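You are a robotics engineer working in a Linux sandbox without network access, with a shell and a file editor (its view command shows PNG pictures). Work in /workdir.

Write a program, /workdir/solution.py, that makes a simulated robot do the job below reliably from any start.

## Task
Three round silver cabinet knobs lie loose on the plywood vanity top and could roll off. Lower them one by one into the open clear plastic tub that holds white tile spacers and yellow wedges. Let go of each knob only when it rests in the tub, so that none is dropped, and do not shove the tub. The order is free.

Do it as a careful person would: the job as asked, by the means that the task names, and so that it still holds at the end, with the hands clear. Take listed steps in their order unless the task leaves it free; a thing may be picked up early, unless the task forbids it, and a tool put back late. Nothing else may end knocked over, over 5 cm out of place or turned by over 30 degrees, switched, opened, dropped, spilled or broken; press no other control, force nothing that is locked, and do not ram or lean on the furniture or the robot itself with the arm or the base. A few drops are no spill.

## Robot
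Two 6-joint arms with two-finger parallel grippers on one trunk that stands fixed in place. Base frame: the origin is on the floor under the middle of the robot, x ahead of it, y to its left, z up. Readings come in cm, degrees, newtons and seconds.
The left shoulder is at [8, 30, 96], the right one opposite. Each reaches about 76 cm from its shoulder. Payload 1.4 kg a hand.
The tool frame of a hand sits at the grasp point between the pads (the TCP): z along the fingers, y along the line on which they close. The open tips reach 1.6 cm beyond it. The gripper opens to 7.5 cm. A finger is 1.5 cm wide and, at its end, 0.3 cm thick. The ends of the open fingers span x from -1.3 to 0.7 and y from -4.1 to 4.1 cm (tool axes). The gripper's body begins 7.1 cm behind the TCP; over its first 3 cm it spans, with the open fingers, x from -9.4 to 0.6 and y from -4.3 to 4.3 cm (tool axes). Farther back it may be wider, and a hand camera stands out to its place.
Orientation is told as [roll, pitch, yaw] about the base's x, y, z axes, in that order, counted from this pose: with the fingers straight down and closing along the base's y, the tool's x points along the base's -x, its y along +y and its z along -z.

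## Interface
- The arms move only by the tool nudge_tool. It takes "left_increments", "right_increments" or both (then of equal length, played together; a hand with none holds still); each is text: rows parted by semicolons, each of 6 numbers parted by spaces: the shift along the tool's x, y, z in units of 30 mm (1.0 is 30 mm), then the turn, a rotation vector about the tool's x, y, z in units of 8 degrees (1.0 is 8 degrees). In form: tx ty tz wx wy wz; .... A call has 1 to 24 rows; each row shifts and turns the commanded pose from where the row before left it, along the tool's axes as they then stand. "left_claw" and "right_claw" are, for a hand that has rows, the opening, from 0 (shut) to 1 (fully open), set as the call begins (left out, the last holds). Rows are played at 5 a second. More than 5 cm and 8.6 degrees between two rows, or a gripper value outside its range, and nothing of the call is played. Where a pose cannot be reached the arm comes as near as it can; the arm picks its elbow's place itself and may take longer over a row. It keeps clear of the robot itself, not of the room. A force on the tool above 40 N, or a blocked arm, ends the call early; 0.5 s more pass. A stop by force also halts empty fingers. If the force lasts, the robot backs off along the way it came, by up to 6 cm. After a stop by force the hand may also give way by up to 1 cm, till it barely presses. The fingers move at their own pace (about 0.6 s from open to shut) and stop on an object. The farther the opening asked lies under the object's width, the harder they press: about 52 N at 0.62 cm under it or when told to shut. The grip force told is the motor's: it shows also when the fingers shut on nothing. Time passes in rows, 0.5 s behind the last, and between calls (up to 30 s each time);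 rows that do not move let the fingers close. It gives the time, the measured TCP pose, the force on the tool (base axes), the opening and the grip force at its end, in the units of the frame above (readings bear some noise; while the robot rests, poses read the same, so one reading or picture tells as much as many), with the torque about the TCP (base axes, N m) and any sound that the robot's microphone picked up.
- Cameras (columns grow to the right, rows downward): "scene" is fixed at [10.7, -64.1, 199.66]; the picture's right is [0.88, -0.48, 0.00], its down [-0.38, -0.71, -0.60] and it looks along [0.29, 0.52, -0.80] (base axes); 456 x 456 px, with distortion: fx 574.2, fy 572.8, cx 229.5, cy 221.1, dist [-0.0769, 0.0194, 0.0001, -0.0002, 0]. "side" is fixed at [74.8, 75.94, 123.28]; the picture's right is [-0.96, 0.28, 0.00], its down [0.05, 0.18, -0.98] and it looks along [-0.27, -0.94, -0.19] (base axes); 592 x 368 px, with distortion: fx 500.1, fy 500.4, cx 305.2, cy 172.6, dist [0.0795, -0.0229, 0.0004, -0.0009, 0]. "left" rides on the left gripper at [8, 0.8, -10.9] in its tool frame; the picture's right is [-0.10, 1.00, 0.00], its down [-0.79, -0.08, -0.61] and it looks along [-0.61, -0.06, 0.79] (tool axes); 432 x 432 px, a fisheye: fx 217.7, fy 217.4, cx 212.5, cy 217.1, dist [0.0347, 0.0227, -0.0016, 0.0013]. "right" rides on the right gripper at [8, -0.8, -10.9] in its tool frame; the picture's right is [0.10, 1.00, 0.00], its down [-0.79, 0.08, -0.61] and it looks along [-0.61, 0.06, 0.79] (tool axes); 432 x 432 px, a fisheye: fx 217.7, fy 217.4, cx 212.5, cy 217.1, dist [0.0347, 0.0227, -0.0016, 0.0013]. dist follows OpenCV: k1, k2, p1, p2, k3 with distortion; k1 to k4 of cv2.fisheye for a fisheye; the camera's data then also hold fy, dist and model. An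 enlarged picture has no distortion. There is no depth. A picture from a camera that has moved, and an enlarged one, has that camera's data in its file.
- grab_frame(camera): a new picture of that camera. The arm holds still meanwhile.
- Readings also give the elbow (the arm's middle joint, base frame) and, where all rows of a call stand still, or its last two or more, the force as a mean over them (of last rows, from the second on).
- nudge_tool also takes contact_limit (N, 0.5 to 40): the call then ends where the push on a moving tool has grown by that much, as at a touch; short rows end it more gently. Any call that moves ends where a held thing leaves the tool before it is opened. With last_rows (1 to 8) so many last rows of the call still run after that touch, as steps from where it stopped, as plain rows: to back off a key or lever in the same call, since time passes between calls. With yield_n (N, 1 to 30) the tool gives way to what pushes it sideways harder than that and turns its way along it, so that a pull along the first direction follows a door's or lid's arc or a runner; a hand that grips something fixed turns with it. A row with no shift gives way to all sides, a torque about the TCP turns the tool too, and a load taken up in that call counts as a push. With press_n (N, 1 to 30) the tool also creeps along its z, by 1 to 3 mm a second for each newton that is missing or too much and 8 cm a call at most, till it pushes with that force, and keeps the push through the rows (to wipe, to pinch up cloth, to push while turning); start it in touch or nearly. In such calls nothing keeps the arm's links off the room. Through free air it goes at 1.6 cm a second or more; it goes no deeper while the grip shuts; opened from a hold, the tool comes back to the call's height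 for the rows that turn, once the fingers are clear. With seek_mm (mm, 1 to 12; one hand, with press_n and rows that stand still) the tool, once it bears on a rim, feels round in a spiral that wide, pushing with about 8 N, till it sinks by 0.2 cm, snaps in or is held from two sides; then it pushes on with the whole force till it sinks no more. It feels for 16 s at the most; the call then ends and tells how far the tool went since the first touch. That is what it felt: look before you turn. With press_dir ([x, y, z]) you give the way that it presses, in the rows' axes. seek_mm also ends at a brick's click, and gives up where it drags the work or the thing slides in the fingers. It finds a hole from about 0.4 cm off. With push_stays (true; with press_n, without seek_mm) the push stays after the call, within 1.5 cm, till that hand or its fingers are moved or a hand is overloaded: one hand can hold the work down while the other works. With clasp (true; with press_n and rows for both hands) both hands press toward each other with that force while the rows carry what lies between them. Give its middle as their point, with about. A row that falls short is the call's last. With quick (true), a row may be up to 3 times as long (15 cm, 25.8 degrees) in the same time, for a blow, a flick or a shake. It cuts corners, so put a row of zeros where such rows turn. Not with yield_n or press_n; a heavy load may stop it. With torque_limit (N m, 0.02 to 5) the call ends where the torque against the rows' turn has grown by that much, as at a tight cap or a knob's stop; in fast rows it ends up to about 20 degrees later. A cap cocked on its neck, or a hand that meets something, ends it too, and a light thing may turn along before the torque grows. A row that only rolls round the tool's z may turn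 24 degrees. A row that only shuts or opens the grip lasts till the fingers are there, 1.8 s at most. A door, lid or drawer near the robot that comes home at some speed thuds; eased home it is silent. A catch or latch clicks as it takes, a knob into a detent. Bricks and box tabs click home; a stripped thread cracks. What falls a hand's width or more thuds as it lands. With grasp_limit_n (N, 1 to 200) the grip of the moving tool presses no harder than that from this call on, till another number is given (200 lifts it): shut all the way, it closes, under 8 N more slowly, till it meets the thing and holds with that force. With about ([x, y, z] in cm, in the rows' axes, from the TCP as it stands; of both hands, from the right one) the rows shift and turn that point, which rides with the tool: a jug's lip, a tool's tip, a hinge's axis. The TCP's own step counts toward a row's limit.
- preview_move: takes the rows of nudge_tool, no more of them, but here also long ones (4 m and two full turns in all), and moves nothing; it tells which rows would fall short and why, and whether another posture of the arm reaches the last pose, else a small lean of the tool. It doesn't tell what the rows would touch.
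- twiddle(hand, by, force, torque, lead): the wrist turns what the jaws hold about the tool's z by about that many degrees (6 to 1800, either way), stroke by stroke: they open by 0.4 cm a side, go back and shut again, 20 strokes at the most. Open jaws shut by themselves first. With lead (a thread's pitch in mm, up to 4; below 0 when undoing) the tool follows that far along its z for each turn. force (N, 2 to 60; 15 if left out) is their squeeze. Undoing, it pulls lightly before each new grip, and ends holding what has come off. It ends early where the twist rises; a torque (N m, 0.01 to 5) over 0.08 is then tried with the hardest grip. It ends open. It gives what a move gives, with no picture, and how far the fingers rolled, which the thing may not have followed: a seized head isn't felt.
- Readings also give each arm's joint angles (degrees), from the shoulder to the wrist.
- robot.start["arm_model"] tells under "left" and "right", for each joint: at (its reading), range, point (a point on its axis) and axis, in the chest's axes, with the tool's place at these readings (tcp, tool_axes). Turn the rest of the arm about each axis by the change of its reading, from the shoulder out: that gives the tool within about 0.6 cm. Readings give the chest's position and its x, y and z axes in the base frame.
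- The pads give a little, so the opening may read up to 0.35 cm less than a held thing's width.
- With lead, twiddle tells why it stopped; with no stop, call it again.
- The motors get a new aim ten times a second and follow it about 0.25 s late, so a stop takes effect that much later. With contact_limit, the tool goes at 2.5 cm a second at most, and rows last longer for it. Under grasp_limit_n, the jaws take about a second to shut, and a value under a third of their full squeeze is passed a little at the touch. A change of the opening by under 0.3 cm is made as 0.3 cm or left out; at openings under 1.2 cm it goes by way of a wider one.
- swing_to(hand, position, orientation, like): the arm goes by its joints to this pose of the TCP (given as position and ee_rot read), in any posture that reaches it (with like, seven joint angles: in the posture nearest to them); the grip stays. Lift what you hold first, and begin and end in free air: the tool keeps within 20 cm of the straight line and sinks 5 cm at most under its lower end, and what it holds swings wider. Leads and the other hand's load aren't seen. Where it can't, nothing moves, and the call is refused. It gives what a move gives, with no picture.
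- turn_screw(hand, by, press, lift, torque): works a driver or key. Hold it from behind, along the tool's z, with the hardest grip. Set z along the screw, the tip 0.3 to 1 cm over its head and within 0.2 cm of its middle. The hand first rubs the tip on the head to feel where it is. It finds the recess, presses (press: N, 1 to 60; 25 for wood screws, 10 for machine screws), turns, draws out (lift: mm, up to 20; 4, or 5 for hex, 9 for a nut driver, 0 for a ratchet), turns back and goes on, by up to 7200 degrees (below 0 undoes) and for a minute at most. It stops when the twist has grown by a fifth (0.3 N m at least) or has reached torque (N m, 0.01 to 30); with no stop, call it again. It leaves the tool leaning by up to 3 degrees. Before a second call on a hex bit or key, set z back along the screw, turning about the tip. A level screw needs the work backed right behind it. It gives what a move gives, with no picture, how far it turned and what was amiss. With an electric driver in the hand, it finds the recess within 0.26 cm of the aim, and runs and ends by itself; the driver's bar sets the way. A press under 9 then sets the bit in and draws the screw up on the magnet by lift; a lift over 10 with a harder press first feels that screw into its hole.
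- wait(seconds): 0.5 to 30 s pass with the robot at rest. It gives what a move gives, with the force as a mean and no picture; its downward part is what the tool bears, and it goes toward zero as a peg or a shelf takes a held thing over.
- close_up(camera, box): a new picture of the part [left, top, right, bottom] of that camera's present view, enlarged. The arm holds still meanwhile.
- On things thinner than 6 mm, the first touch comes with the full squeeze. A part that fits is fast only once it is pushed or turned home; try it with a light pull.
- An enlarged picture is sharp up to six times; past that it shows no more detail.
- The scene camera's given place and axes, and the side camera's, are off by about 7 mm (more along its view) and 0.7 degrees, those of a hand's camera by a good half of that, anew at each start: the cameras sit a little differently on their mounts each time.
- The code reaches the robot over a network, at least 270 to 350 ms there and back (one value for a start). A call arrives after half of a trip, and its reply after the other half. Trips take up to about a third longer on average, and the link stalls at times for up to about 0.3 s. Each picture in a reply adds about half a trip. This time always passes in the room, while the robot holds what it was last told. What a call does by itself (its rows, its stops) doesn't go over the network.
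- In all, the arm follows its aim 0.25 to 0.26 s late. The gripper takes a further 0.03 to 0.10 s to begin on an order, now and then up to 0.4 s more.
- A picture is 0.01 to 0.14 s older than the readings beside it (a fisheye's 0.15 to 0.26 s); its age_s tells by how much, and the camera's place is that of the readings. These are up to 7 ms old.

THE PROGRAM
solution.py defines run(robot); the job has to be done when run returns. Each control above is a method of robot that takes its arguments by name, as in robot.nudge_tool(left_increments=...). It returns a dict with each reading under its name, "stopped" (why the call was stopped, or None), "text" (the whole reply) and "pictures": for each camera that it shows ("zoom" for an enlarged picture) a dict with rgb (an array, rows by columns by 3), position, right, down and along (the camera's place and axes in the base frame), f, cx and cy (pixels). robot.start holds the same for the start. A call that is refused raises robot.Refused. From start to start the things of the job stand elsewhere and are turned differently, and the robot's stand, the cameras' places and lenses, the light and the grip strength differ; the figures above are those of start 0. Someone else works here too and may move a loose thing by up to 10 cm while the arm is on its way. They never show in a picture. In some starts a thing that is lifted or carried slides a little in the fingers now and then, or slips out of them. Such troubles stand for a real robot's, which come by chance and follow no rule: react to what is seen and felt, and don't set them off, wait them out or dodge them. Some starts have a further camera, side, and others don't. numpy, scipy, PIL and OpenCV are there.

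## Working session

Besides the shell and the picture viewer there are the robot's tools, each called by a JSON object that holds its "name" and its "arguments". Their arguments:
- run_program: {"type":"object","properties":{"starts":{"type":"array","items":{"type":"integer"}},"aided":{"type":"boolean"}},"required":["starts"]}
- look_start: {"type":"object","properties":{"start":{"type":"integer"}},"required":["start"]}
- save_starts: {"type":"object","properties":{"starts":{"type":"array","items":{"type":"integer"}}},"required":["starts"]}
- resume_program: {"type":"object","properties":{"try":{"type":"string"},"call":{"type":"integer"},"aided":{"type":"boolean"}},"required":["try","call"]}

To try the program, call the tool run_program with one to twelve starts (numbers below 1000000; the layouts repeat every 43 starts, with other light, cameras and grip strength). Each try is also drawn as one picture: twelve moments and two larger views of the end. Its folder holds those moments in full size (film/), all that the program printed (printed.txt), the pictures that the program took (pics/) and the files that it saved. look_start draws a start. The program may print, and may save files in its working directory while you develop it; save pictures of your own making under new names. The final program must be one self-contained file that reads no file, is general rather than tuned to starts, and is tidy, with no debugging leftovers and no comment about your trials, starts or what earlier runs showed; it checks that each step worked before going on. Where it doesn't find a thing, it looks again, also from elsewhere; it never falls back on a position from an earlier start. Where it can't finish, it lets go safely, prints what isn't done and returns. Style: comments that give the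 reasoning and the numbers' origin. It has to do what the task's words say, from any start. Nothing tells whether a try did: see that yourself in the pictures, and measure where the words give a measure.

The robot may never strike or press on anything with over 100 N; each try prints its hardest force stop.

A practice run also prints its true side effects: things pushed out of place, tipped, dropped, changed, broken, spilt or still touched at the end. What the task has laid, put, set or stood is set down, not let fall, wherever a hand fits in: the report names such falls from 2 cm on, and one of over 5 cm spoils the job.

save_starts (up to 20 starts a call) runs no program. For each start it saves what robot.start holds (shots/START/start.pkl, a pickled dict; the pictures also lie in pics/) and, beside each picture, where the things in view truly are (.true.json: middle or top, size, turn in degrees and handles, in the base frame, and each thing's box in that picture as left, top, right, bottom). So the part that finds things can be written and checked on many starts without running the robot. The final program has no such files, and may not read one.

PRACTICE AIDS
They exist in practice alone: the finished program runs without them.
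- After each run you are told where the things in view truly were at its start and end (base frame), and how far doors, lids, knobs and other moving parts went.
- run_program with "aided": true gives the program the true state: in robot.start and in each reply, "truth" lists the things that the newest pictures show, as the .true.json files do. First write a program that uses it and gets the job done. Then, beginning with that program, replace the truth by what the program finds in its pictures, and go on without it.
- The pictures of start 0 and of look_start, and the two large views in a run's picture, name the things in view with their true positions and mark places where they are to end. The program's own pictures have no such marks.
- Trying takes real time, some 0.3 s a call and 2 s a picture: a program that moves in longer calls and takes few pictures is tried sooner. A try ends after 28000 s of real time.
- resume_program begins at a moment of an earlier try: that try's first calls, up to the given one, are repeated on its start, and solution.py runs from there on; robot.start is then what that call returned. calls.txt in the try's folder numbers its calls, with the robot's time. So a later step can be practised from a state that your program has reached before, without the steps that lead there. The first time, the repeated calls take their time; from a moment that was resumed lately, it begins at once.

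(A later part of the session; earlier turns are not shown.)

```bash
cd /workdir; cat src/d_plan.py
```

```text
# ---------------------------------------------------------------------------------------- planning

PICK_OPENING = 4.6  # 0.7 cm to spare on either side of a knob's head
PICK_HOVER = 6.0  # from this high the hand camera sees a knob well, and the fingers clear it by 3.5 cm
PICK_TILT = 30  # the pads meet the rim with their corners, and the camera sees both well
RELEASE_OPENING = 3.8  # no wider, to keep off the tub's walls and the other knobs
RIM_HOVER = 3.0  # a knob crosses the tub's rim so high: the stretched arm sags by up to 1.4 cm
KNOB_SPACING = 3.7  # between knobs in the tub: a head's width and a finger
ROOMY = 2.5  # more clearance than this is worth nothing more
TIGHT = 0.1  # and less than this is no way to go
STROKE = 3.0  # a pushed knob stays on the pad for so long

Plan = namedtuple("Plan", "hand hover score")
Push = namedtuple("Push", "axes way strokes score")


class Room:
    """What the hands have to keep clear of. The cloth and the mask are too low and far back to matter."""

    def __init__(self):
        self.tub = self.box = None
        self.loose = []  # knobs on the vanity
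        self.stowed = []  # knobs in the tub, in its frame

    def inside_tub(self, points):
        """How far the points lie within the rim, seen from above."""
        if self.tub is None:
            return np.full(np.shape(points)[:-1], -np.inf)
        return -rounded_rectangle(self.tub.local(points)[..., :2], TUB_HALF, TUB_CORNER)

    def clearance(self, arm, hands, shape, taken=None):
        """For each pose, the smallest gap between the arm and anything but the knob to be taken."""
        points, radii = arm.balls(hands, shape)
        height = points[..., 2] - TOP
        inside = self.inside_tub(points)
        off_wall = np.maximum(inside - TUB_DRAFT * np.maximum(TUB_HEIGHT - height, 0), -inside - TUB_LIP)
        off_box = rounded_rectangle(self.box.local(points)[..., :2], BOX_HALF, 0.5)
        gaps = np.where(radii > 0, height, np.inf)  # the fingers are meant to come down to the top
        for aside, top in ((off_wall, TUB_HEIGHT), (off_box, BOX_HEIGHT)):
            gaps = np.minimum(gaps, np.hypot(np.maximum(aside, 0), np.maximum(height - top, 0)))
        # Brushing a knob does less harm than touching the tub or the box, so 1.2 cm less will do.
        for knob in [knob for knob in self.loose if knob is not taken] + [self.tub @ knob for knob in self.stowed]:
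            gaps = np.minimum(gaps, np.linalg.norm(points - knob.place(KNOB_MIDDLE), axis=-1) - KNOB_RADIUS + 1.2)
        return np.min(gaps - radii, axis=1)


def rate_descents(arm, room, hands, lift, shape, taken=None):
    """For each pose a hover above it, and the clearance on the way down; -inf if there is none."""
    hovers = arm.above(hands, lift)
    usable = arm.reaches(hands) & arm.reaches(hovers)
    gaps = np.where(usable, ROOMY, -np.inf)
    for share in (0, 0.3, 0.65, 1):
        usable &= gaps > TIGHT
        if usable.any():
            on_the_way = hands[usable].towards(hovers[usable], share)
            gaps[usable] = np.minimum(gaps[usable], room.clearance(arm, on_the_way, shape, taken))
    return hovers, np.where(gaps > TIGHT, gaps, -np.inf)


def grip_pose(knob, axes):
    """The hand with the knob's rim between its pads. Anywhere else the knob tapers, and slips.

    The tips go down to the vanity, or 1 cm under the rim. Seen from the side a finger ends in a
    square corner, and the rim goes to the middle of its width at that height."""
    rim = knob.place(KNOB_RIM)
    depth = min(rim[2] - TOP, 1.0)
    fingers = axes[..., 2]
    ahead = np.clip(depth / np.tan(2 * np.arccos(-fingers[..., 2:])), -0.3, 0.3)
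    return Pose(rim - depth * UP - ahead * unit(fingers * [1, 1, 0]), axes)


def plan_pick(arm, room, knob, axes=None):
    """The best way for the arm to come down on a knob; with these axes, if any are given."""
    straight = bearing(knob.at - arm.linkage.base)
    turn, tilt = combinations(np.arange(-90, 91, 7.5), np.arange(10, 56, 2.5))
    costs = 0.005 * np.abs(turn) + 0.015 * np.abs(tilt - PICK_TILT) if axes is None else 0
    hands = grip_pose(knob, aimed(straight + turn, tilt) if axes is None else axes[None])
    hovers, gaps = rate_descents(arm, room, hands, PICK_HOVER, hand_balls(PICK_OPENING), knob)
    # Closing at a slant to a lying knob's axis would spin it away.
    scores = gaps - costs - 3 * np.abs(hands.axes[:, :, 1] @ knob.axes[:, 2])
    best = scores.argmax()
    return Plan(hands[best], hovers[best], scores[best])


def plan_push(arm, taker, room, knob):
    """How the arm can slide a knob along the vanity, with the flat of a finger, to where the taker gets it."""
    side = np.sign(taker.linkage.base[1] - arm.linkage.base[1])
    rest = copy.copy(room)
    rest.loose = [other for other in room.loose if other is not knob]
    # The front edge is not seen, but the box stands back from it, so its middle marks safe ground.
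    nearest = min(knob.at[0] - 1, room.box.at[0] - 2)
    best = Push(None, None, 0, -np.inf)
    for heading in range(-45, 46, 15):
        way = side * turned("Z", heading)[:, 1]
        axes = aimed(heading, np.arange(15, 51, 5))
        gaps = np.full(len(axes), ROOMY)
        for strokes in range(7):
            pushed = knob.moved(strokes * STROKE * way)
            _, here = rate_descents(arm, rest, grip_pose(pushed, axes), PICK_HOVER, hand_balls(PICK_OPENING + 1))
            gaps = np.minimum(gaps, here)
            if pushed.at[0] < nearest or gaps.max() < best.score or np.isinf(gaps.max()):
                break
            # The knob may stop a centimetre short.
            score = min(gaps.max(), plan_pick(taker, rest, pushed.moved(-way)).score) - 0.1 * strokes
            if strokes and score > best.score:
                best = Push(axes[gaps.argmax()], way, strokes, score)
    return best


def support_height(spots):
    """How high a knob comes to rest at spots in the tub's frame: on the highest point under its face."""
    under = turned("Z", np.arange(0, 360, 30)) @ [KNOB_PROFILE[0, 0], 0, 0]
    return fill_height(spots[..., None, :] + under).max(axis=-1)


# Spots on the wedges where a knob may be set down, in the tub's frame.
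SPOTS = np.stack(combinations(np.arange(-3.75, 3.8, 0.75), np.arange(-5.25, 5.3, 0.75), [0.0]), axis=-1)
SPOTS[:, 2] = support_height(SPOTS)


def plan_drops(arm, room, held, spots):
    """For each of the spots, the best way to set down a knob that is held so."""
    turn, tilt = combinations(np.arange(-50, 51, 10), np.arange(25, 68, 3))
    axes = aimed(bearing(room.tub.at - arm.linkage.base) + turn, tilt)
    knobs = Pose(np.zeros((len(axes), 3)), axes) @ held
    # The knob comes down on an edge, and then swivels about its rim until it lies flat.
    rims = knobs.place(KNOB_RIM)
    places = (room.tub.place(spots) + KNOB_RIM)[:, None] - rims
    hands = Pose(places.reshape(-1, 3), np.tile(axes, (len(spots), 1, 1)))
    lift = TOP + TUB_HEIGHT + RIM_HOVER - (places[..., 2] + lowest_point(knobs))
    hovers, gaps = rate_descents(arm, room, hands, lift.ravel(), hand_balls(RELEASE_OPENING, held))
    # At a slant of 25 degrees it swivels plainly and with little force.
    slant = np.abs(np.degrees(np.arccos(np.clip(knobs.axes[:, 2, 2, None], -1, 1))) - KNOB_SLANTS).min(axis=1)
    scores = gaps.reshape(len(spots), -1) - 0.003 * np.abs(turn) - 0.01 * np.abs(slant - 25)
    # The wedges lie loose, and tip under a knob near their ends.
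    scores -= 0.2 * np.maximum(np.abs(spots[:, :1]) - 2.25, 0)
    for knob in room.stowed:
        scores -= crowding(spots, knob.place(KNOB_MIDDLE))[:, None]
    best = np.arange(len(spots)) * len(axes) + scores.argmax(axis=1)
    return Plan(hands[best], hovers[best], scores.max(axis=1))


def crowding(one, other):
    return 1.5 * np.maximum(KNOB_SPACING - np.linalg.norm((one - other)[..., :2], axis=-1), 0)


def allot(ratings):
    """One of the SPOTS for each knob, given how each rates them, such that the worst off does best."""
    choices = combinations(*[np.argsort(-rating)[:60] for rating in ratings])
    scores = np.array([np.maximum(rating[spots], -9) for rating, spots in zip(ratings, choices)])
    worth = scores.min(axis=0) + 0.3 * scores.mean(axis=0)
    for one, other in itertools.combinations(choices, 2):
        worth -= crowding(SPOTS[one], SPOTS[other])
    return [spots[worth.argmax()] for spots in choices]


def plan_route(arm, room, goal):
    """Straight legs from the hand to the goal, by way of poses above and behind the two."""
    start, shape = arm.hand, hand_balls(arm.width, arm.held)
    ends = Pose.stack([start, goal])
    lift, back, end = combinations([0, 2, 5, 9, 15], [0, 5, 10, 16, 22], [0, 1])
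    outward = unit((ends.at - arm.linkage.base) * [1, 1, 0])
    vias = arm.above(ends[end].moved(-back[:, None] * outward[end]), ends.at[:, 2].max() - ends.at[end, 2] + lift)
    usable = arm.reaches(vias) & (room.clearance(arm, vias, shape) > 1)
    usable &= dot(vias.at - arm.linkage.base, outward[end]) > 20  # nearer, the hand would meet its own arm
    if arm.held is not None:  # a knob is not carried out over the floor
        usable &= vias.at[:, 0] > ends.at[:, 0].min() - 1
    nodes = Pose.stack([start, goal, *vias[usable]])
    wanted = 1.5 + max(arm.doubt, ARM_DOUBT)
    least = min(0.3, room.clearance(arm, ends, shape).min() - 0.1)

    def surcharge(one, other):
        leg = nodes[one].line_to(nodes[other], 1.0, 4)
        gaps = room.clearance(arm, leg, shape)
        if gaps.min() < least or not arm.reaches(leg, -0.2)[1:].all():
            return np.inf
        return 2 * np.sum(np.maximum(wanted - gaps, 0) ** 2)

    # Legs are costed by length and turn first, and for clearance only once the best route uses them.
    costs = 3 + np.linalg.norm(nodes.at[:, None] - nodes.at, axis=-1) + 0.1 * nodes[:, None].angle_to(nodes)
    checked = set()
    while True:
        totals, following = dijkstra(costs, indices=1, return_predecessors=True)
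        if not np.isfinite(totals[0]):
            raise Setback(f"the {arm.name} arm has no clear way")
        route = [0]
        while route[-1] != 1:
            route.append(following[route[-1]])
        fresh = set(zip(route, route[1:])) - checked
        if not fresh:
            return nodes[route[1:]]
        for one, other in fresh:
            costs[other, one] += surcharge(one, other)
        checked |= fresh
```

```bash
cd /workdir; cat src/e_job.py
```

```text
# ---------------------------------------------------------------------------------------- the job

KNOB_MATCH = 0.3  # a knob scores 0.4 to 0.65, the edges of other things up to 0.25
TUB_MATCH = 0.35  # about 0.5 with all wedges in place; less once knobs hide and shift them
TUB_MOVED = 2.5  # shifted wedges and the arm's error don't explain more than this
ROUNDS = 14  # three knobs, a push for each, and room for setbacks


def apart(one, other):
    return np.linalg.norm((one.place(KNOB_MIDDLE) - other.place(KNOB_MIDDLE))[:2])


def on_pads(knob, margin):
    """Whether the rim of a knob, given in the hand's frame, lies so far within the pads' corners."""
    x, y, z = knob.place(KNOB_RIM)
    return max(x, z) < -margin and x > z - 1.0 and abs(y) < 0.45


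class Job:
    def __init__(self, robot):
        self.scene = Camera(robot, "scene")
        self.arms = [Arm(robot, name) for name in ("left", "right")]
        self.room = Room()
        self.hidden = []  # the loose knobs that only a hand camera has seen
        self.visits = []  # the knobs that an arm has gone for, where they stood then
        self.at_tub = {}  # for each arm, its corrections when it last saw the tub well
        self.placed = 0

    def run(self):
        self.park()
        for _ in range(ROUNDS):
            try:
                self.survey()
                arm, knob, push = self.choose()
                if arm is None:
                    break
                self.visits.append(copy.copy(knob))
                if push:
                    self.push(arm, knob, push)
                else:
                    self.pick(arm, knob)
                    self.stow(arm)
            except Setback as setback:
                print(f"Setback: {setback}.")
            finally:
                for arm in self.arms:
                    self.withdraw(arm)
        self.report()

    def report(self):
        print(f"{self.placed} of {KNOB_COUNT} knobs were set down in the tub.")
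        for knob in self.room.loose:
            print(f"Not done: a knob is still on the vanity, at x {knob.at[0]:.0f}, y {knob.at[1]:.0f}.")
        if self.room.tub is None:
            print("Not done: the tub was not found.")
        elif self.placed + len(self.room.loose) < KNOB_COUNT:
            print("Not done: a knob is neither set down nor on the vanity. If it slipped, it may lie in the tub.")

    # Moving

    def park(self):
        for arm in self.arms:
            measured = arm.find_fingers()
            # The hands start just in front of the vanity's edge and below it, so they rise first.
            arm.move(arm.hand.moved(UP * (arm.home.at - arm.hand.at)), step=3)
            arm.move(arm.home, step=3)
            if not measured:
                arm.find_fingers()
            note("mount", arm.name, measured, arm.mount.at - arm.told_mount.at)

    def travel(self, arm, goal):
        for via in plan_route(arm, self.room, goal):
            note("via", arm.name, via)
            arm.doubt = max(arm.doubt, min(ARM_DOUBT, arm.doubt + 0.1 * np.linalg.norm(via.at - arm.hand.at)))
            arm.move(via, step=3 if arm.held is None else 2)
            arm.settle(via.at, 0.8)

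    def rise(self, arm, height):
        """Straight up, until the fingers and what they hold are so high over the vanity."""
        bottom = arm.hand.at[2] if arm.held is None else min(arm.hand.at[2], lowest_point(arm.hand @ arm.held))
        if bottom < TOP + height - 0.5:
            goal = arm.above(Pose.stack([arm.hand]), TOP + height - bottom)[0]
            arm.move(goal)
            arm.settle(goal.at, 0.8)

    def get_clear(self, arm):
        in_tub = self.room.inside_tub(arm.hand.at) > -TUB_MOVED and arm.hand.at[2] > TOP + 1
        self.rise(arm, TUB_HEIGHT + RIM_HOVER if in_tub else PICK_HOVER)

    def withdraw(self, arm):
        for _ in range(3):
            try:
                if np.linalg.norm(arm.hand.at - arm.home.at) > 6:
                    self.get_clear(arm)
                    self.travel(arm, arm.home)
                return
            except Setback as setback:
                print(f"Setback: {setback}.")

    # Finding things from afar

    def survey(self):
        """Find the box, the tub and the loose knobs; with the hand cameras what the scene camera lacks."""
        view = self.scene.look()
        rough, _ = find_box(view)
        box, quality = find_box(self.scene.close_up(rough.at + BOX_HEIGHT * UP, 14))
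        if self.room.box is None or quality > 0.5:  # 0.7 to 0.9 with the whole lid in sight
            self.room.box = box
        note("box", box, quality)
        self.find_tub(self.scene, view)
        self.room.loose, self.hidden = [], []
        self.find_knobs(self.scene, view)
        for heading, arm in itertools.product((20, -15), self.arms):
            if self.room.tub is not None and (self.room.loose or self.placed == KNOB_COUNT):
                return
            # From above the front edge, inwards and then outwards, the hands see behind the box and the tub.
            vantage = arm.outstretched(-np.sign(arm.linkage.base[1]) * heading, 27, 14, 10)
            arm.open(WIDEST)
            self.travel(arm, arm.above(Pose.stack([vantage]), 0)[0])
            view = arm.look()
            if self.room.tub is None:
                self.find_tub(arm, view)
            self.hidden += self.find_knobs(arm, view)
            self.withdraw(arm)

    def find_tub(self, camera, view):
        known = self.room.tub
        guesses = guess_tub(view, known)
        if not guesses:
            return False
        near = camera.close_up(guesses[0].place(TubShape.middle), 11)
        tub, quality = match_tub(near, guesses, tilt=0.7)
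        tub = on_vanity(near, tub, TubShape.middle)
        note("tub", camera.name, tub, quality)
        # Knobs shift the loose wedges, so the first sight holds unless the tub has clearly been moved.
        if known is None or apart(tub, known) > TUB_MOVED or (quality > TUB_MATCH and tub.angle_to(known) > 12):
            self.room.tub = tub
        return True

    def find_knobs(self, camera, view):
        """Check knob-like blobs in close-ups until no knob is missing; gives the new ones."""
        found = []
        guesses = [guess for guess in knob_candidates(view) if self.room.inside_tub(guess.at) < -TUB_LIP]
        for guess in guesses[:10]:
            # Even with all knobs in the tub, the likeliest blob is checked.
            if guess is not guesses[0] and self.placed + len(self.room.loose) >= KNOB_COUNT:
                break
            near = camera.close_up(guess.place(KNOB_MIDDLE), 7)
            if camera is self.scene:
                knob, quality = match_knob(near, attitudes(guess), 1.2)
                knob = on_vanity(near, knob, KNOB_MIDDLE)
            else:  # the hand's slant is in doubt, so the knob's size tells the range better
                knob, quality = match_knob(near, attitudes(guess), 1.2, (0.88, 1.0, 1.12))
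                knob = resting(knob)
            note("candidate", camera.name, knob, quality)
            new = all(apart(knob, other) > 2.5 for other in self.room.loose)
            if quality > KNOB_MATCH and new and self.room.inside_tub(knob.at) < 0:
                self.room.loose.append(knob)
                found.append(knob)
        return found

    # Deciding

    def ways(self):
        """For each loose knob: the arms and pushes that may serve, with their ratings of the spots."""
        model = Pose.standing(0, 0)
        held = grip_pose(model, aimed(0, PICK_TILT)).inverse() @ model
        drops = {arm: plan_drops(arm, self.room, held, SPOTS).score for arm in self.arms}

        def rating(score, taker):
            # Near a knob the hand knows the box and the tub only through the scene camera: 0.4 cm less well.
            return np.minimum(score - 0.4, drops[taker]) + 0.1 * (score - ROOMY)

        for knob in self.room.loose:
            ways = [(arm, None, rating(plan_pick(arm, self.room, knob).score, arm)) for arm in self.arms]
            if max(way[2].max() for way in ways) < 0.6:
                for arm, taker in itertools.permutations(self.arms):
                    push = plan_push(arm, taker, self.room, knob)
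                    ways.append((arm, push, rating(push.score, taker) - 0.2))
            note("ways", knob, [(way[0].name, way[1] and way[1].strokes, round(float(way[2].max()), 2)) for way in ways])
            if any(np.isfinite(way[2].max()) for way in ways):
                yield knob, ways

    def choose(self):
        """The next arm and knob, and the push if that knob first has to be brought into reach."""
        tasks = list(self.ways()) if self.room.tub is not None and self.room.loose else []
        if not tasks:
            return None, None, None
        tasks = tasks[:KNOB_COUNT]
        spots = allot([np.max([way[2] for way in ways], axis=0) for _, ways in tasks])
        choices = []
        for (knob, ways), spot in zip(tasks, spots):
            arm, push, _ = max(ways, key=lambda way: (way[2][spot], way[2].max()))
            # A knob that gave trouble waits, and far spots come first, so that no hand reaches over a knob.
            tries = sum(apart(knob, visit) < 2 for visit in self.visits)
            reach = np.linalg.norm(self.room.tub.place(SPOTS[spot]) - arm.linkage.base)
            note("task", knob, arm.name, push and push.strokes, SPOTS[spot], tries, reach)
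            choices.append(((-tries, push is not None, reach), (arm, knob, push)))
        return max(choices, key=lambda choice: choice[0])[1]

    # Taking a knob

    def match_near(self, arm, knob, reach):
        view = arm.close_up(knob.place(KNOB_MIDDLE), 2.2 + reach)
        seen, quality = match_knob(view, [knob], reach, 1 + np.linspace(-0.12, 0.12, 5))
        note("sight", arm.name, seen, quality, arm.hand)
        if quality < KNOB_MATCH:
            raise Setback("the knob is not where it was")
        return seen

    def sight_knob(self, arm, knob, reach):
        """Look at a knob on the vanity, and correct its pose and the hand's height and slant."""
        found = arm.learn(self.match_near(arm, knob, reach))
        knob.at, knob.axes = found.at, found.axes

    def align_with_scene(self, arm, knob):
        """Find the hand's error by a knob that the scene camera has placed: the box and tub share it."""
        seen = self.match_near(arm, knob, arm.doubt + 1)
        nearest = min(self.room.loose, key=lambda other: apart(other, seen))
        if apart(nearest, seen) > 2 and sum(apart(knob, visit) < 1 for visit in self.visits) == 1:
            # So great an error may as well be a knob that has been moved since.
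            if match_knob(self.scene.close_up(nearest.place(KNOB_MIDDLE), 7), [nearest], 0.5)[1] < KNOB_MATCH:
                raise Setback("the knob may have been moved")
        arm.learn(seen, nearest)
        note("learnt", arm.offset, np.degrees(Rotation.from_matrix(arm.twist).as_rotvec()))
        for other in self.arms:
            if other.doubt == SCENE_DOUBT:
                other.offset, other.doubt = arm.offset * [1, 1, 0], 2.5

    def approach(self, arm, knob, axes=None):
        """Bring the open fingers down on either side of the knob."""
        arm.open(PICK_OPENING)
        for attempt in range(3):
            plan = plan_pick(arm, self.room, knob, axes)
            note("pick", arm.name, plan.hand, plan.score)
            if not np.isfinite(plan.score):
                raise Setback("the knob is out of this arm's reach after all")
            if attempt and np.linalg.norm(plan.hover.at - arm.hand.at) < 3 and plan.hover.angle_to(arm.hand) < 10:
                break
            self.travel(arm, plan.hover)
            if attempt == 0 and knob not in self.hidden:
                self.align_with_scene(arm, knob)
            self.sight_knob(arm, knob, arm.doubt + 2.5)
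        # At half the height the tips are still above the knob, and its place is seen to a millimetre.
        for share in (0.5, 0.2):
            goal = grip_pose(knob, plan.hand.axes).towards(plan.hover, share)
            arm.move(goal)
            arm.settle(np.r_[goal.at[:2], arm.hand.at[2]], 0.3)
            self.sight_knob(arm, knob, 1.2)
        self.centre_on(arm, knob, plan.hand.axes)

    def centre_on(self, arm, knob, axes):
        arm.move(grip_pose(knob, axes))
        for _ in range(5):
            arm.settle(grip_pose(knob, axes).at, 0.15)
            self.sight_knob(arm, knob, 1.0)
            note("rim", arm.hand.local(knob.place(KNOB_RIM)), arm.hand.at - grip_pose(knob, axes).at, arm.lead)
            if on_pads(arm.hand.inverse() @ knob, 0.12):
                return
        if not on_pads(arm.hand.inverse() @ knob, 0.0):
            raise Setback("the fingers did not get round the knob")

    def push(self, arm, knob, push):
        self.approach(arm, knob, push.axes)
        for stroke in range(push.strokes):
            if stroke:
                self.centre_on(arm, knob, push.axes)
            goal = arm.hand.at + (STROKE + (PICK_OPENING - KNOB_WIDTH) / 2) * push.way
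            arm.shift(goal - arm.hand.at)
            arm.settle(goal, 0.5)
            knob.at = knob.at + STROKE * push.way
            self.sight_knob(arm, knob, 1.5)
        arm.move(grip_pose(knob, push.axes))

    def sight_held(self, arm):
        """Measure how the knob sits in the fingers. It swivels about its rim when it meets something."""
        knob = arm.hand @ arm.held
        axis = np.radians(arm.hand.axes[:, 1])
        guesses = [knob.turned_about(knob.place(KNOB_RIM), spun(angle * axis)) for angle in (0, -15, 15, -30, 30)]
        seen, quality = match_knob(arm.close_up(knob.place(KNOB_MIDDLE), 3.2), guesses, 0.8, (0.95, 1.0, 1.05))
        note("held", arm.hand.local(seen.place(KNOB_RIM)), np.degrees(np.arccos(seen.axes[:, 2] @ knob.axes[:, 2])), quality, arm.width)
        if quality > KNOB_MATCH:
            arm.held = arm.hand.inverse() @ seen

    def pick(self, arm, knob):
        self.approach(arm, knob)
        arm.shut()
        note("shut", arm.width)
        # On the rim the fingers read 2.8 to 3.05 cm; less means that they are on the taper.
        if not KNOB_WIDTH - 0.45 < arm.width < KNOB_WIDTH + 0.3:
            arm.open(PICK_OPENING)
            raise Setback("the fingers missed the knob's rim")
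        arm.held = arm.hand.inverse() @ knob
        self.room.loose.remove(knob)
        self.rise(arm, 1.5)
        self.sight_held(arm)
        if arm.width < KNOB_WIDTH - 0.5 or not on_pads(arm.held, -0.2):
            self.set_back(arm)
            raise Setback("the grip was too poor to carry the knob")

    # Setting it down

    def descend(self, arm, goal, floor):
        """Step down towards the goal until the held knob rests at about the floor's height.

        The force readings are too coarse to feel that. But the knob swivels in the fingers at the
        first touch, and failing that the arm stalls."""
        self.sight_held(arm)
        free, heights = arm.held, [arm.hand.at[2]]
        for _ in range(25):
            arm.shift(np.r_[0.5 * limited((goal - arm.hand.at)[:2], 0.5), -0.25])
            heights.append(arm.hand.at[2])
            self.sight_held(arm)
            gap = lowest_point(arm.hand @ arm.held) - floor
            swivel = np.degrees(np.arccos(min(arm.held.axes[:, 2] @ free.axes[:, 2], 1)))
            note("lower", arm.hand.at - goal, arm.lead, gap, swivel)
            # Friction alone holds the arm up for a centimetre of command, so a high stall has to last longer.
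            steps = 4 if gap < 0.1 else 7
            stalled = len(heights) > steps and heights[-1 - steps] - heights[-1] < 0.07 * steps
            if stalled or (swivel > 8 and gap < 0.8):
                return gap < 0.8
            if gap < -2:  # deeper than the spacers give
                break
        return False

    def set_back(self, arm):
        """Put the held knob down on the vanity, straight below."""
        self.descend(arm, arm.hand.at, TOP)
        arm.open(PICK_OPENING)

    def sight_tub(self, arm):
        """Correct the hand's pose by the wedges, if they are seen well where they are expected."""
        seen, quality = match_tub(arm.look(), [self.room.tub], tilt=3)
        note("tub sight", seen, quality, self.room.tub, arm.hand)
        if quality < TUB_MATCH or apart(seen, self.room.tub) > TUB_MOVED:
            return False
        arm.doubt = TUB_MOVED
        self.room.tub = arm.learn(seen, self.room.tub)
        self.at_tub[arm] = arm.offset, arm.twist
        note("learnt", arm.offset, np.degrees(Rotation.from_matrix(arm.twist).as_rotvec()))
        return True

    def tub_stayed(self):
        guesses = guess_tub(self.scene.look(), self.room.tub)
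        note("stayed", guesses[:1] and guesses[0])
        return bool(guesses) and apart(guesses[0], self.room.tub) < TUB_MOVED

    def choose_spot(self, arm, barred):
        rating = plan_drops(arm, self.room, arm.held, SPOTS).score
        for spot in barred:
            rating = rating - 0.5 * crowding(SPOTS, spot)
        others = [np.max([way[2] for way in ways], axis=0) for _, ways in self.ways()]
        if not np.isfinite(rating.max()):
            raise Setback("no spot in the tub is in reach")
        return SPOTS[allot([rating] + others[: KNOB_COUNT - 1])[0]]

    def lower_into_tub(self, arm, spot, tub_checked):
        for attempt in range(3):
            near = SPOTS[np.linalg.norm((SPOTS - spot)[:, :2], axis=1) < 1.1]
            plans = plan_drops(arm, self.room, arm.held, near)
            best = np.argmax(plans.score - 0.2 * np.linalg.norm(near - spot, axis=1))
            goal, hover = plans.hand[best], plans.hover[best]
            note("drop", near[best], goal, hover, plans.score[best])
            if not np.isfinite(plans.score[best]):
                raise Setback("the spot in the tub is out of reach after all")
            if attempt and np.linalg.norm(hover.at - arm.hand.at) < 1.5 and hover.angle_to(arm.hand) < 12:
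                break
            if attempt == 0 and arm in self.at_tub:
                arm.offset, arm.twist = self.at_tub[arm]
            self.travel(arm, hover)
            self.sight_held(arm)
            if not (self.sight_tub(arm) or tub_checked or self.tub_stayed()):
                raise Setback("the tub is not seen where it was")
        for share in (0.9, 0.6, 0.35):
            arm.move(goal.towards(hover, share), step=0.7)
            arm.settle(np.r_[goal.at[:2], arm.hand.at[2]], 0.25)
            if share < 0.9:
                self.sight_tub(arm)
        floor = TOP + near[best][2]
        gap = lowest_point(Pose(arm.hand.at, goal.axes) @ arm.held) - floor
        arm.move(Pose(np.r_[goal.at[:2], arm.hand.at[2] - max(gap - 1.0, 0)], goal.axes), step=0.5)
        if not self.descend(arm, goal.at, floor):
            raise Setback("the knob did not come to rest on the wedges")

    def stow(self, arm):
        origin, barred = arm.above(Pose.stack([arm.hand]), 3)[0], []
        for _ in range(4):
            try:
                barred.append(self.choose_spot(arm, barred))
                self.lower_into_tub(arm, barred[-1], tub_checked=len(barred) > 1)
                break
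            except Setback as setback:
                if arm.held is None:
                    raise
                print(f"Setback: {setback}.")
            # Back where the knob came from, the arm is out of the cameras' way.
            self.get_clear(arm)
            self.travel(arm, origin)
            tub = self.room.tub
            if not self.find_tub(self.scene, self.scene.look()):
                self.find_tub(arm, arm.look())
            if self.room.tub is not tub:
                barred = []
        else:
            self.set_back(arm)
            raise Setback("the knob had to be set back on the vanity")
        knob = arm.hand @ arm.held
        arm.open(RELEASE_OPENING)
        self.placed += 1
        self.room.stowed.append(self.room.tub.inverse() @ knob)
        self.get_clear(arm)
        self.sight_stowed(arm, knob)
        note("look", self.scene.close_up(self.room.tub.at, 11) and 0)

    def sight_stowed(self, arm, knob):
        """See where the knob just released has settled, so that the next ones keep off it."""
        level = UP * (lowest_point(knob) - TOP)
        guesses = [guess.moved(level) for guess in attitudes(knob)]
        seen, quality = match_knob(arm.close_up(knob.place(KNOB_MIDDLE), 4), guesses, 1.2, (0.95, 1.0, 1.05))
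        note("stowed", knob, seen, quality)
        if quality > KNOB_MATCH and apart(seen, knob) < 2.5:
            self.room.stowed[-1] = self.room.tub.inverse() @ seen


def run(robot):
    Job(robot).run()
```

```bash
cd /workdir; cat mk.sh; ./mk.sh; cat dev/pl.sh; cat dev/sp.py; cat dev/ed.py; ls runs; nproc
```

```text
#!/bin/sh
cd /workdir/src
if [ "$1" = final ]; then cat [a-e]_*.py | grep -v '^ *note('; else cat [a-e]_*.py z_dev.py; fi > ../solution.py
python -m pyflakes ../solution.py 2>/dev/null; python -c "import ast;ast.parse(open('/workdir/solution.py').read())"; wc -l ../solution.py
1499 ../solution.py
#!/bin/sh
# compact log: truth only when it changes; no candidates unless asked
python - "$@" <<'P'
import sys,re,glob
d=sorted(glob.glob('/workdir/runs/*'+sys.argv[1]))[-1]; skip=sys.argv[2].split(',') if len(sys.argv)>2 else ['candidate','option']
last=set(); n=''
for l in open(d+'/notes.txt'):
    l=l.rstrip()
    m=re.match(r'#(\d+) (scene|left|right|None)(.*)',l)
    if m:
        n=m.group(1); items=re.findall(r"\('(...)', \[(.*?)\], (.*?)\)",m.group(3)); new=[i for i in items if i not in last]
        last|=set(items)
        if new: print('  TRUE',' '.join('%s[%s]%s'%i for i in new))
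        continue
    w=l.split()
    if w and w[0] in skip: continue
    print(n,re.sub(r' +',' ',l)[:210])
P
from lib import *
import sys
def calls(run):
    d=sorted(glob.glob('/workdir/runs/*'+run))[-1]
    return [e for e in pickle.load(open(d+'/log.pkl','rb')) if e[0]!='note']
if __name__=='__main__':
    ims=[]; run=None
    for a in sys.argv[2:]:
        if 'start' in a: L=calls(a); run=a; continue
        for p in L[int(a)][2]['pictures'].values():
            im=cv2.resize(np.ascontiguousarray(p['rgb']),(480,480)); cv2.putText(im,run+' #'+a,(5,20),0,0.6,(0,255,0),2); ims.append(im)
    save('a.png',tile(ims,int(sys.argv[1])))
def sub(p,old,new):
    p='/workdir/src/'+p; s=open(p).read(); assert s.count(old)==1,(p,old,s.count(old)); open(p,'w').write(s.replace(old,new))
def between(p,a,b,new):
    p='/workdir/src/'+p; s=open(p).read(); assert s.count(a)==1,(a,s.count(a)); i=s.index(a); j=s.index(b,i) if b else len(s); open(p,'w').write(s[:i]+new+s[j:])
A,B,C,D,E='a_head.py','b_vision.py','c_arm.py','d_plan.py','e_job.py'
002_start0
003_start0
004_start0
005_start1
005_start18
006_start1
006_start2
006_start3
007_start1
007_start18
007_start2
007_start3
007_start4
007_start8
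008_start1
009_start0
2
```

{"name": "run_program", "arguments": {"starts": [1,2,4], "aided": true}}

```text
start 1: the program ran to its end; ended at 310 s after 263 calls; force stops 0; side effects: none; picture: runs/010_start1/film.png
truly, at the start (base frame, cm): cabinet knob middle [56.1, 27.4, 90.8], turned 81.0 degrees; clear plastic tub middle [61.5, 0.7, 93.5], turned -90.0 degrees; cabinet knob middle [50.3, -3.7, 90.8], turned -38.0 degrees; cabinet knob middle [47.3, 20.5, 90.8], turned 98.0 degrees; construction screw middle [45.9, -19.5, 90.4], turned -88.0 degrees; construction screw middle [45.9, -19.5, 91.2], turned 92.0 degrees; construction screw middle [45.9, -19.5, 92.0], turned -88.0 degrees; construction screw middle [45.9, -19.5, 92.8], turned 91.0 degrees; construction screw middle [47.0, -20.1, 90.4], turned 92.0 degrees; construction screw middle [45.9, -19.5, 93.6], turned -88.0 degrees; construction screw middle [47.0, -20.1, 91.2], turned -88.0 degrees; construction screw middle [47.0, -20.1, 92.0], turned 92.0 degrees; construction screw middle [47.0, -20.1, 92.8], turned -88.0 degrees; construction screw middle [47.0, -20.1, 93.6], turned 91.0 degrees; construction screw middle [48.0, -19.4, 90.4], turned -89.0 degrees; construction screw middle [48.0, -19.4, 91.2], turned 92.0 degrees
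truly, at the end (base frame, cm): cabinet knob middle [64.4, 2.6, 93.7], turned 92.0 degrees; clear plastic tub middle [61.5, 0.7, 93.5], turned -90.0 degrees; cabinet knob middle [61.6, 1.7, 93.4], turned -47.0 degrees; cabinet knob middle [65.4, -1.9, 93.0], turned 109.0 degrees; construction screw middle [45.9, -19.5, 93.6], turned -88.0 degrees; construction screw middle [45.9, -19.5, 92.8], turned 91.0 degrees; construction screw middle [45.9, -19.5, 92.0], turned -88.0 degrees; construction screw middle [47.0, -20.1, 93.6], turned 91.0 degrees; bit holder middle [48.6, -21.5, 94.7], turned -88.0 degrees; construction screw middle [47.0, -20.1, 92.8], turned -88.0 degrees; construction screw middle [45.9, -19.5, 91.2], turned 92.0 degrees; construction screw middle [47.0, -20.1, 92.0], turned 92.0 degrees; construction screw middle [45.9, -19.5, 90.4], turned -88.0 degrees; construction screw middle [47.0, -20.1, 91.2], turned -88.0 degrees; construction screw middle [47.0, -20.1, 90.4], turned 92.0 degrees; screw box middle [48.5, -19.7, 98.0], turned -88.0 degrees
truly, parts that move: left chest top drawer slides from 0 (shut) to 412 (open) mm: 0 at the start, 0 to 0 on the way, 0 at the end; screw box lid turns from 0 (shut) to 168 (open) degrees: -0 at the start, -0 to -0 on the way, -0 at the end
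Setback: the fingers did not get round the knob.
3 of 3 knobs were set down in the tub.

start 2: the program ran to its end; ended at 387 s after 307 calls; force stops 0; side effects: none; picture: runs/010_start2/film.png
truly, at the start (base frame, cm): cabinet knob middle [58.4, 26.0, 90.8], turned 142.0 degrees; clear plastic tub middle [61.2, 5.4, 93.5], turned 14.0 degrees; cabinet knob middle [47.2, -10.0, 90.8], turned 82.0 degrees; cabinet knob middle [49.2, 7.1, 90.8], turned 167.0 degrees; construction screw middle [45.9, -19.5, 90.4], turned -88.0 degrees; construction screw middle [45.9, -19.5, 91.2], turned 92.0 degrees; construction screw middle [45.9, -19.5, 92.0], turned -88.0 degrees; construction screw middle [45.9, -19.5, 92.8], turned 91.0 degrees; construction screw middle [47.0, -20.1, 90.4], turned 92.0 degrees; construction screw middle [45.9, -19.5, 93.6], turned -88.0 degrees; construction screw middle [47.0, -20.1, 91.2], turned -88.0 degrees; construction screw middle [47.0, -20.1, 92.0], turned 92.0 degrees; construction screw middle [47.0, -20.1, 92.8], turned -88.0 degrees; construction screw middle [47.0, -20.1, 93.6], turned 91.0 degrees; construction screw middle [48.0, -19.4, 90.4], turned -89.0 degrees; construction screw middle [48.0, -19.4, 91.2], turned 92.0 degrees
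truly, at the end (base frame, cm): cabinet knob middle [58.4, 26.0, 90.8], turned 142.0 degrees; clear plastic tub middle [61.2, 5.4, 93.5], turned 13.0 degrees; cabinet knob middle [63.7, 7.8, 93.6], turned -171.0 degrees; cabinet knob middle [64.8, 2.9, 93.1], turned -43.0 degrees; construction screw middle [45.9, -19.5, 93.6], turned -88.0 degrees; construction screw middle [45.9, -19.5, 92.8], turned 91.0 degrees; construction screw middle [45.9, -19.5, 92.0], turned -88.0 degrees; construction screw middle [47.0, -20.1, 93.6], turned 91.0 degrees; bit holder middle [48.6, -21.5, 94.7], turned -88.0 degrees; construction screw middle [47.0, -20.1, 92.8], turned -88.0 degrees; construction screw middle [45.9, -19.5, 91.2], turned 92.0 degrees; construction screw middle [47.0, -20.1, 92.0], turned 92.0 degrees; construction screw middle [45.9, -19.5, 90.4], turned -88.0 degrees; construction screw middle [47.0, -20.1, 91.2], turned -88.0 degrees; construction screw middle [47.0, -20.1, 90.4], turned 92.0 degrees; screw box middle [48.5, -19.7, 98.0], turned -88.0 degrees
truly, parts that move: screw box lid turns from 0 (shut) to 168 (open) degrees: -0 at the start, -0 to -0 on the way, -0 at the end
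Setback: the tub is not seen where it was.
Setback: the left arm has no clear way.
Setback: a knob slipped out of the fingers.
Setback: the right arm stopped: out of reach.
2 of 3 knobs were set down in the tub.
Not done: a knob is neither set down nor on the vanity. If it slipped, it may lie in the tub.

start 4: the program ran to its end; ended at 396 s after 299 calls; force stops 0; side effects: none; picture: runs/010_start4/film.png
truly, at the start (base frame, cm): cabinet knob middle [51.5, 26.7, 90.8], turned 65.0 degrees; clear plastic tub middle [54.1, -3.4, 93.5], turned -60.0 degrees; cabinet knob middle [39.5, -9.0, 90.8], turned -176.0 degrees; cabinet knob middle [47.0, 15.2, 90.8], turned -141.0 degrees; construction screw middle [40.9, -19.5, 90.4], turned -88.0 degrees; construction screw middle [40.9, -19.5, 91.2], turned 92.0 degrees; construction screw middle [42.0, -20.1, 90.4], turned 92.0 degrees; construction screw middle [40.9, -19.5, 92.0], turned -88.0 degrees; construction screw middle [42.0, -20.1, 91.2], turned -88.0 degrees; construction screw middle [42.0, -20.1, 92.0], turned 92.0 degrees; construction screw middle [40.9, -19.5, 92.8], turned 91.0 degrees; construction screw middle [42.0, -20.1, 92.8], turned -88.0 degrees; construction screw middle [40.9, -19.5, 93.6], turned -88.0 degrees; construction screw middle [42.0, -20.1, 93.6], turned 91.0 degrees; bit holder middle [43.6, -21.5, 94.7], turned -88.0 degrees; construction screw middle [43.0, -19.4, 91.2], turned 92.0 degrees
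truly, at the end (base frame, cm): cabinet knob middle [59.2, -6.2, 93.1], turned -9.0 degrees; clear plastic tub middle [54.1, -3.4, 93.5], turned -60.0 degrees; cabinet knob middle [56.8, -1.3, 93.6], turned -143.0 degrees; cabinet knob middle [53.3, -4.0, 93.7], turned -160.0 degrees; bit holder middle [43.6, -21.5, 94.7], turned -88.0 degrees; construction screw middle [40.9, -19.5, 93.6], turned -88.0 degrees; construction screw middle [40.9, -19.5, 92.8], turned 91.0 degrees; construction screw middle [42.0, -20.1, 93.6], turned 91.0 degrees; construction screw middle [40.9, -19.5, 92.0], turned -88.0 degrees; construction screw middle [42.0, -20.1, 92.8], turned -88.0 degrees; construction screw middle [42.0, -20.1, 92.0], turned 92.0 degrees; construction screw middle [40.9, -19.5, 91.2], turned 92.0 degrees; construction screw middle [42.0, -20.1, 91.2], turned -88.0 degrees; construction screw middle [40.9, -19.5, 90.4], turned -88.0 degrees; construction screw middle [42.0, -20.1, 90.4], turned 92.0 degrees; screw box middle [43.5, -19.7, 98.0], turned -88.0 degrees
truly, parts that move: left chest top drawer slides from 0 (shut) to 412 (open) mm: 0 at the start, 0 to 0 on the way, 0 at the end; screw box lid turns from 0 (shut) to 168 (open) degrees: -0 at the start, -0 to -0 on the way, -0 at the end
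Setback: the fingers did not get round the knob.
Setback: the knob is not where it was.
Setback: the fingers did not get round the knob.
3 of 3 knobs were set down in the tub.
```

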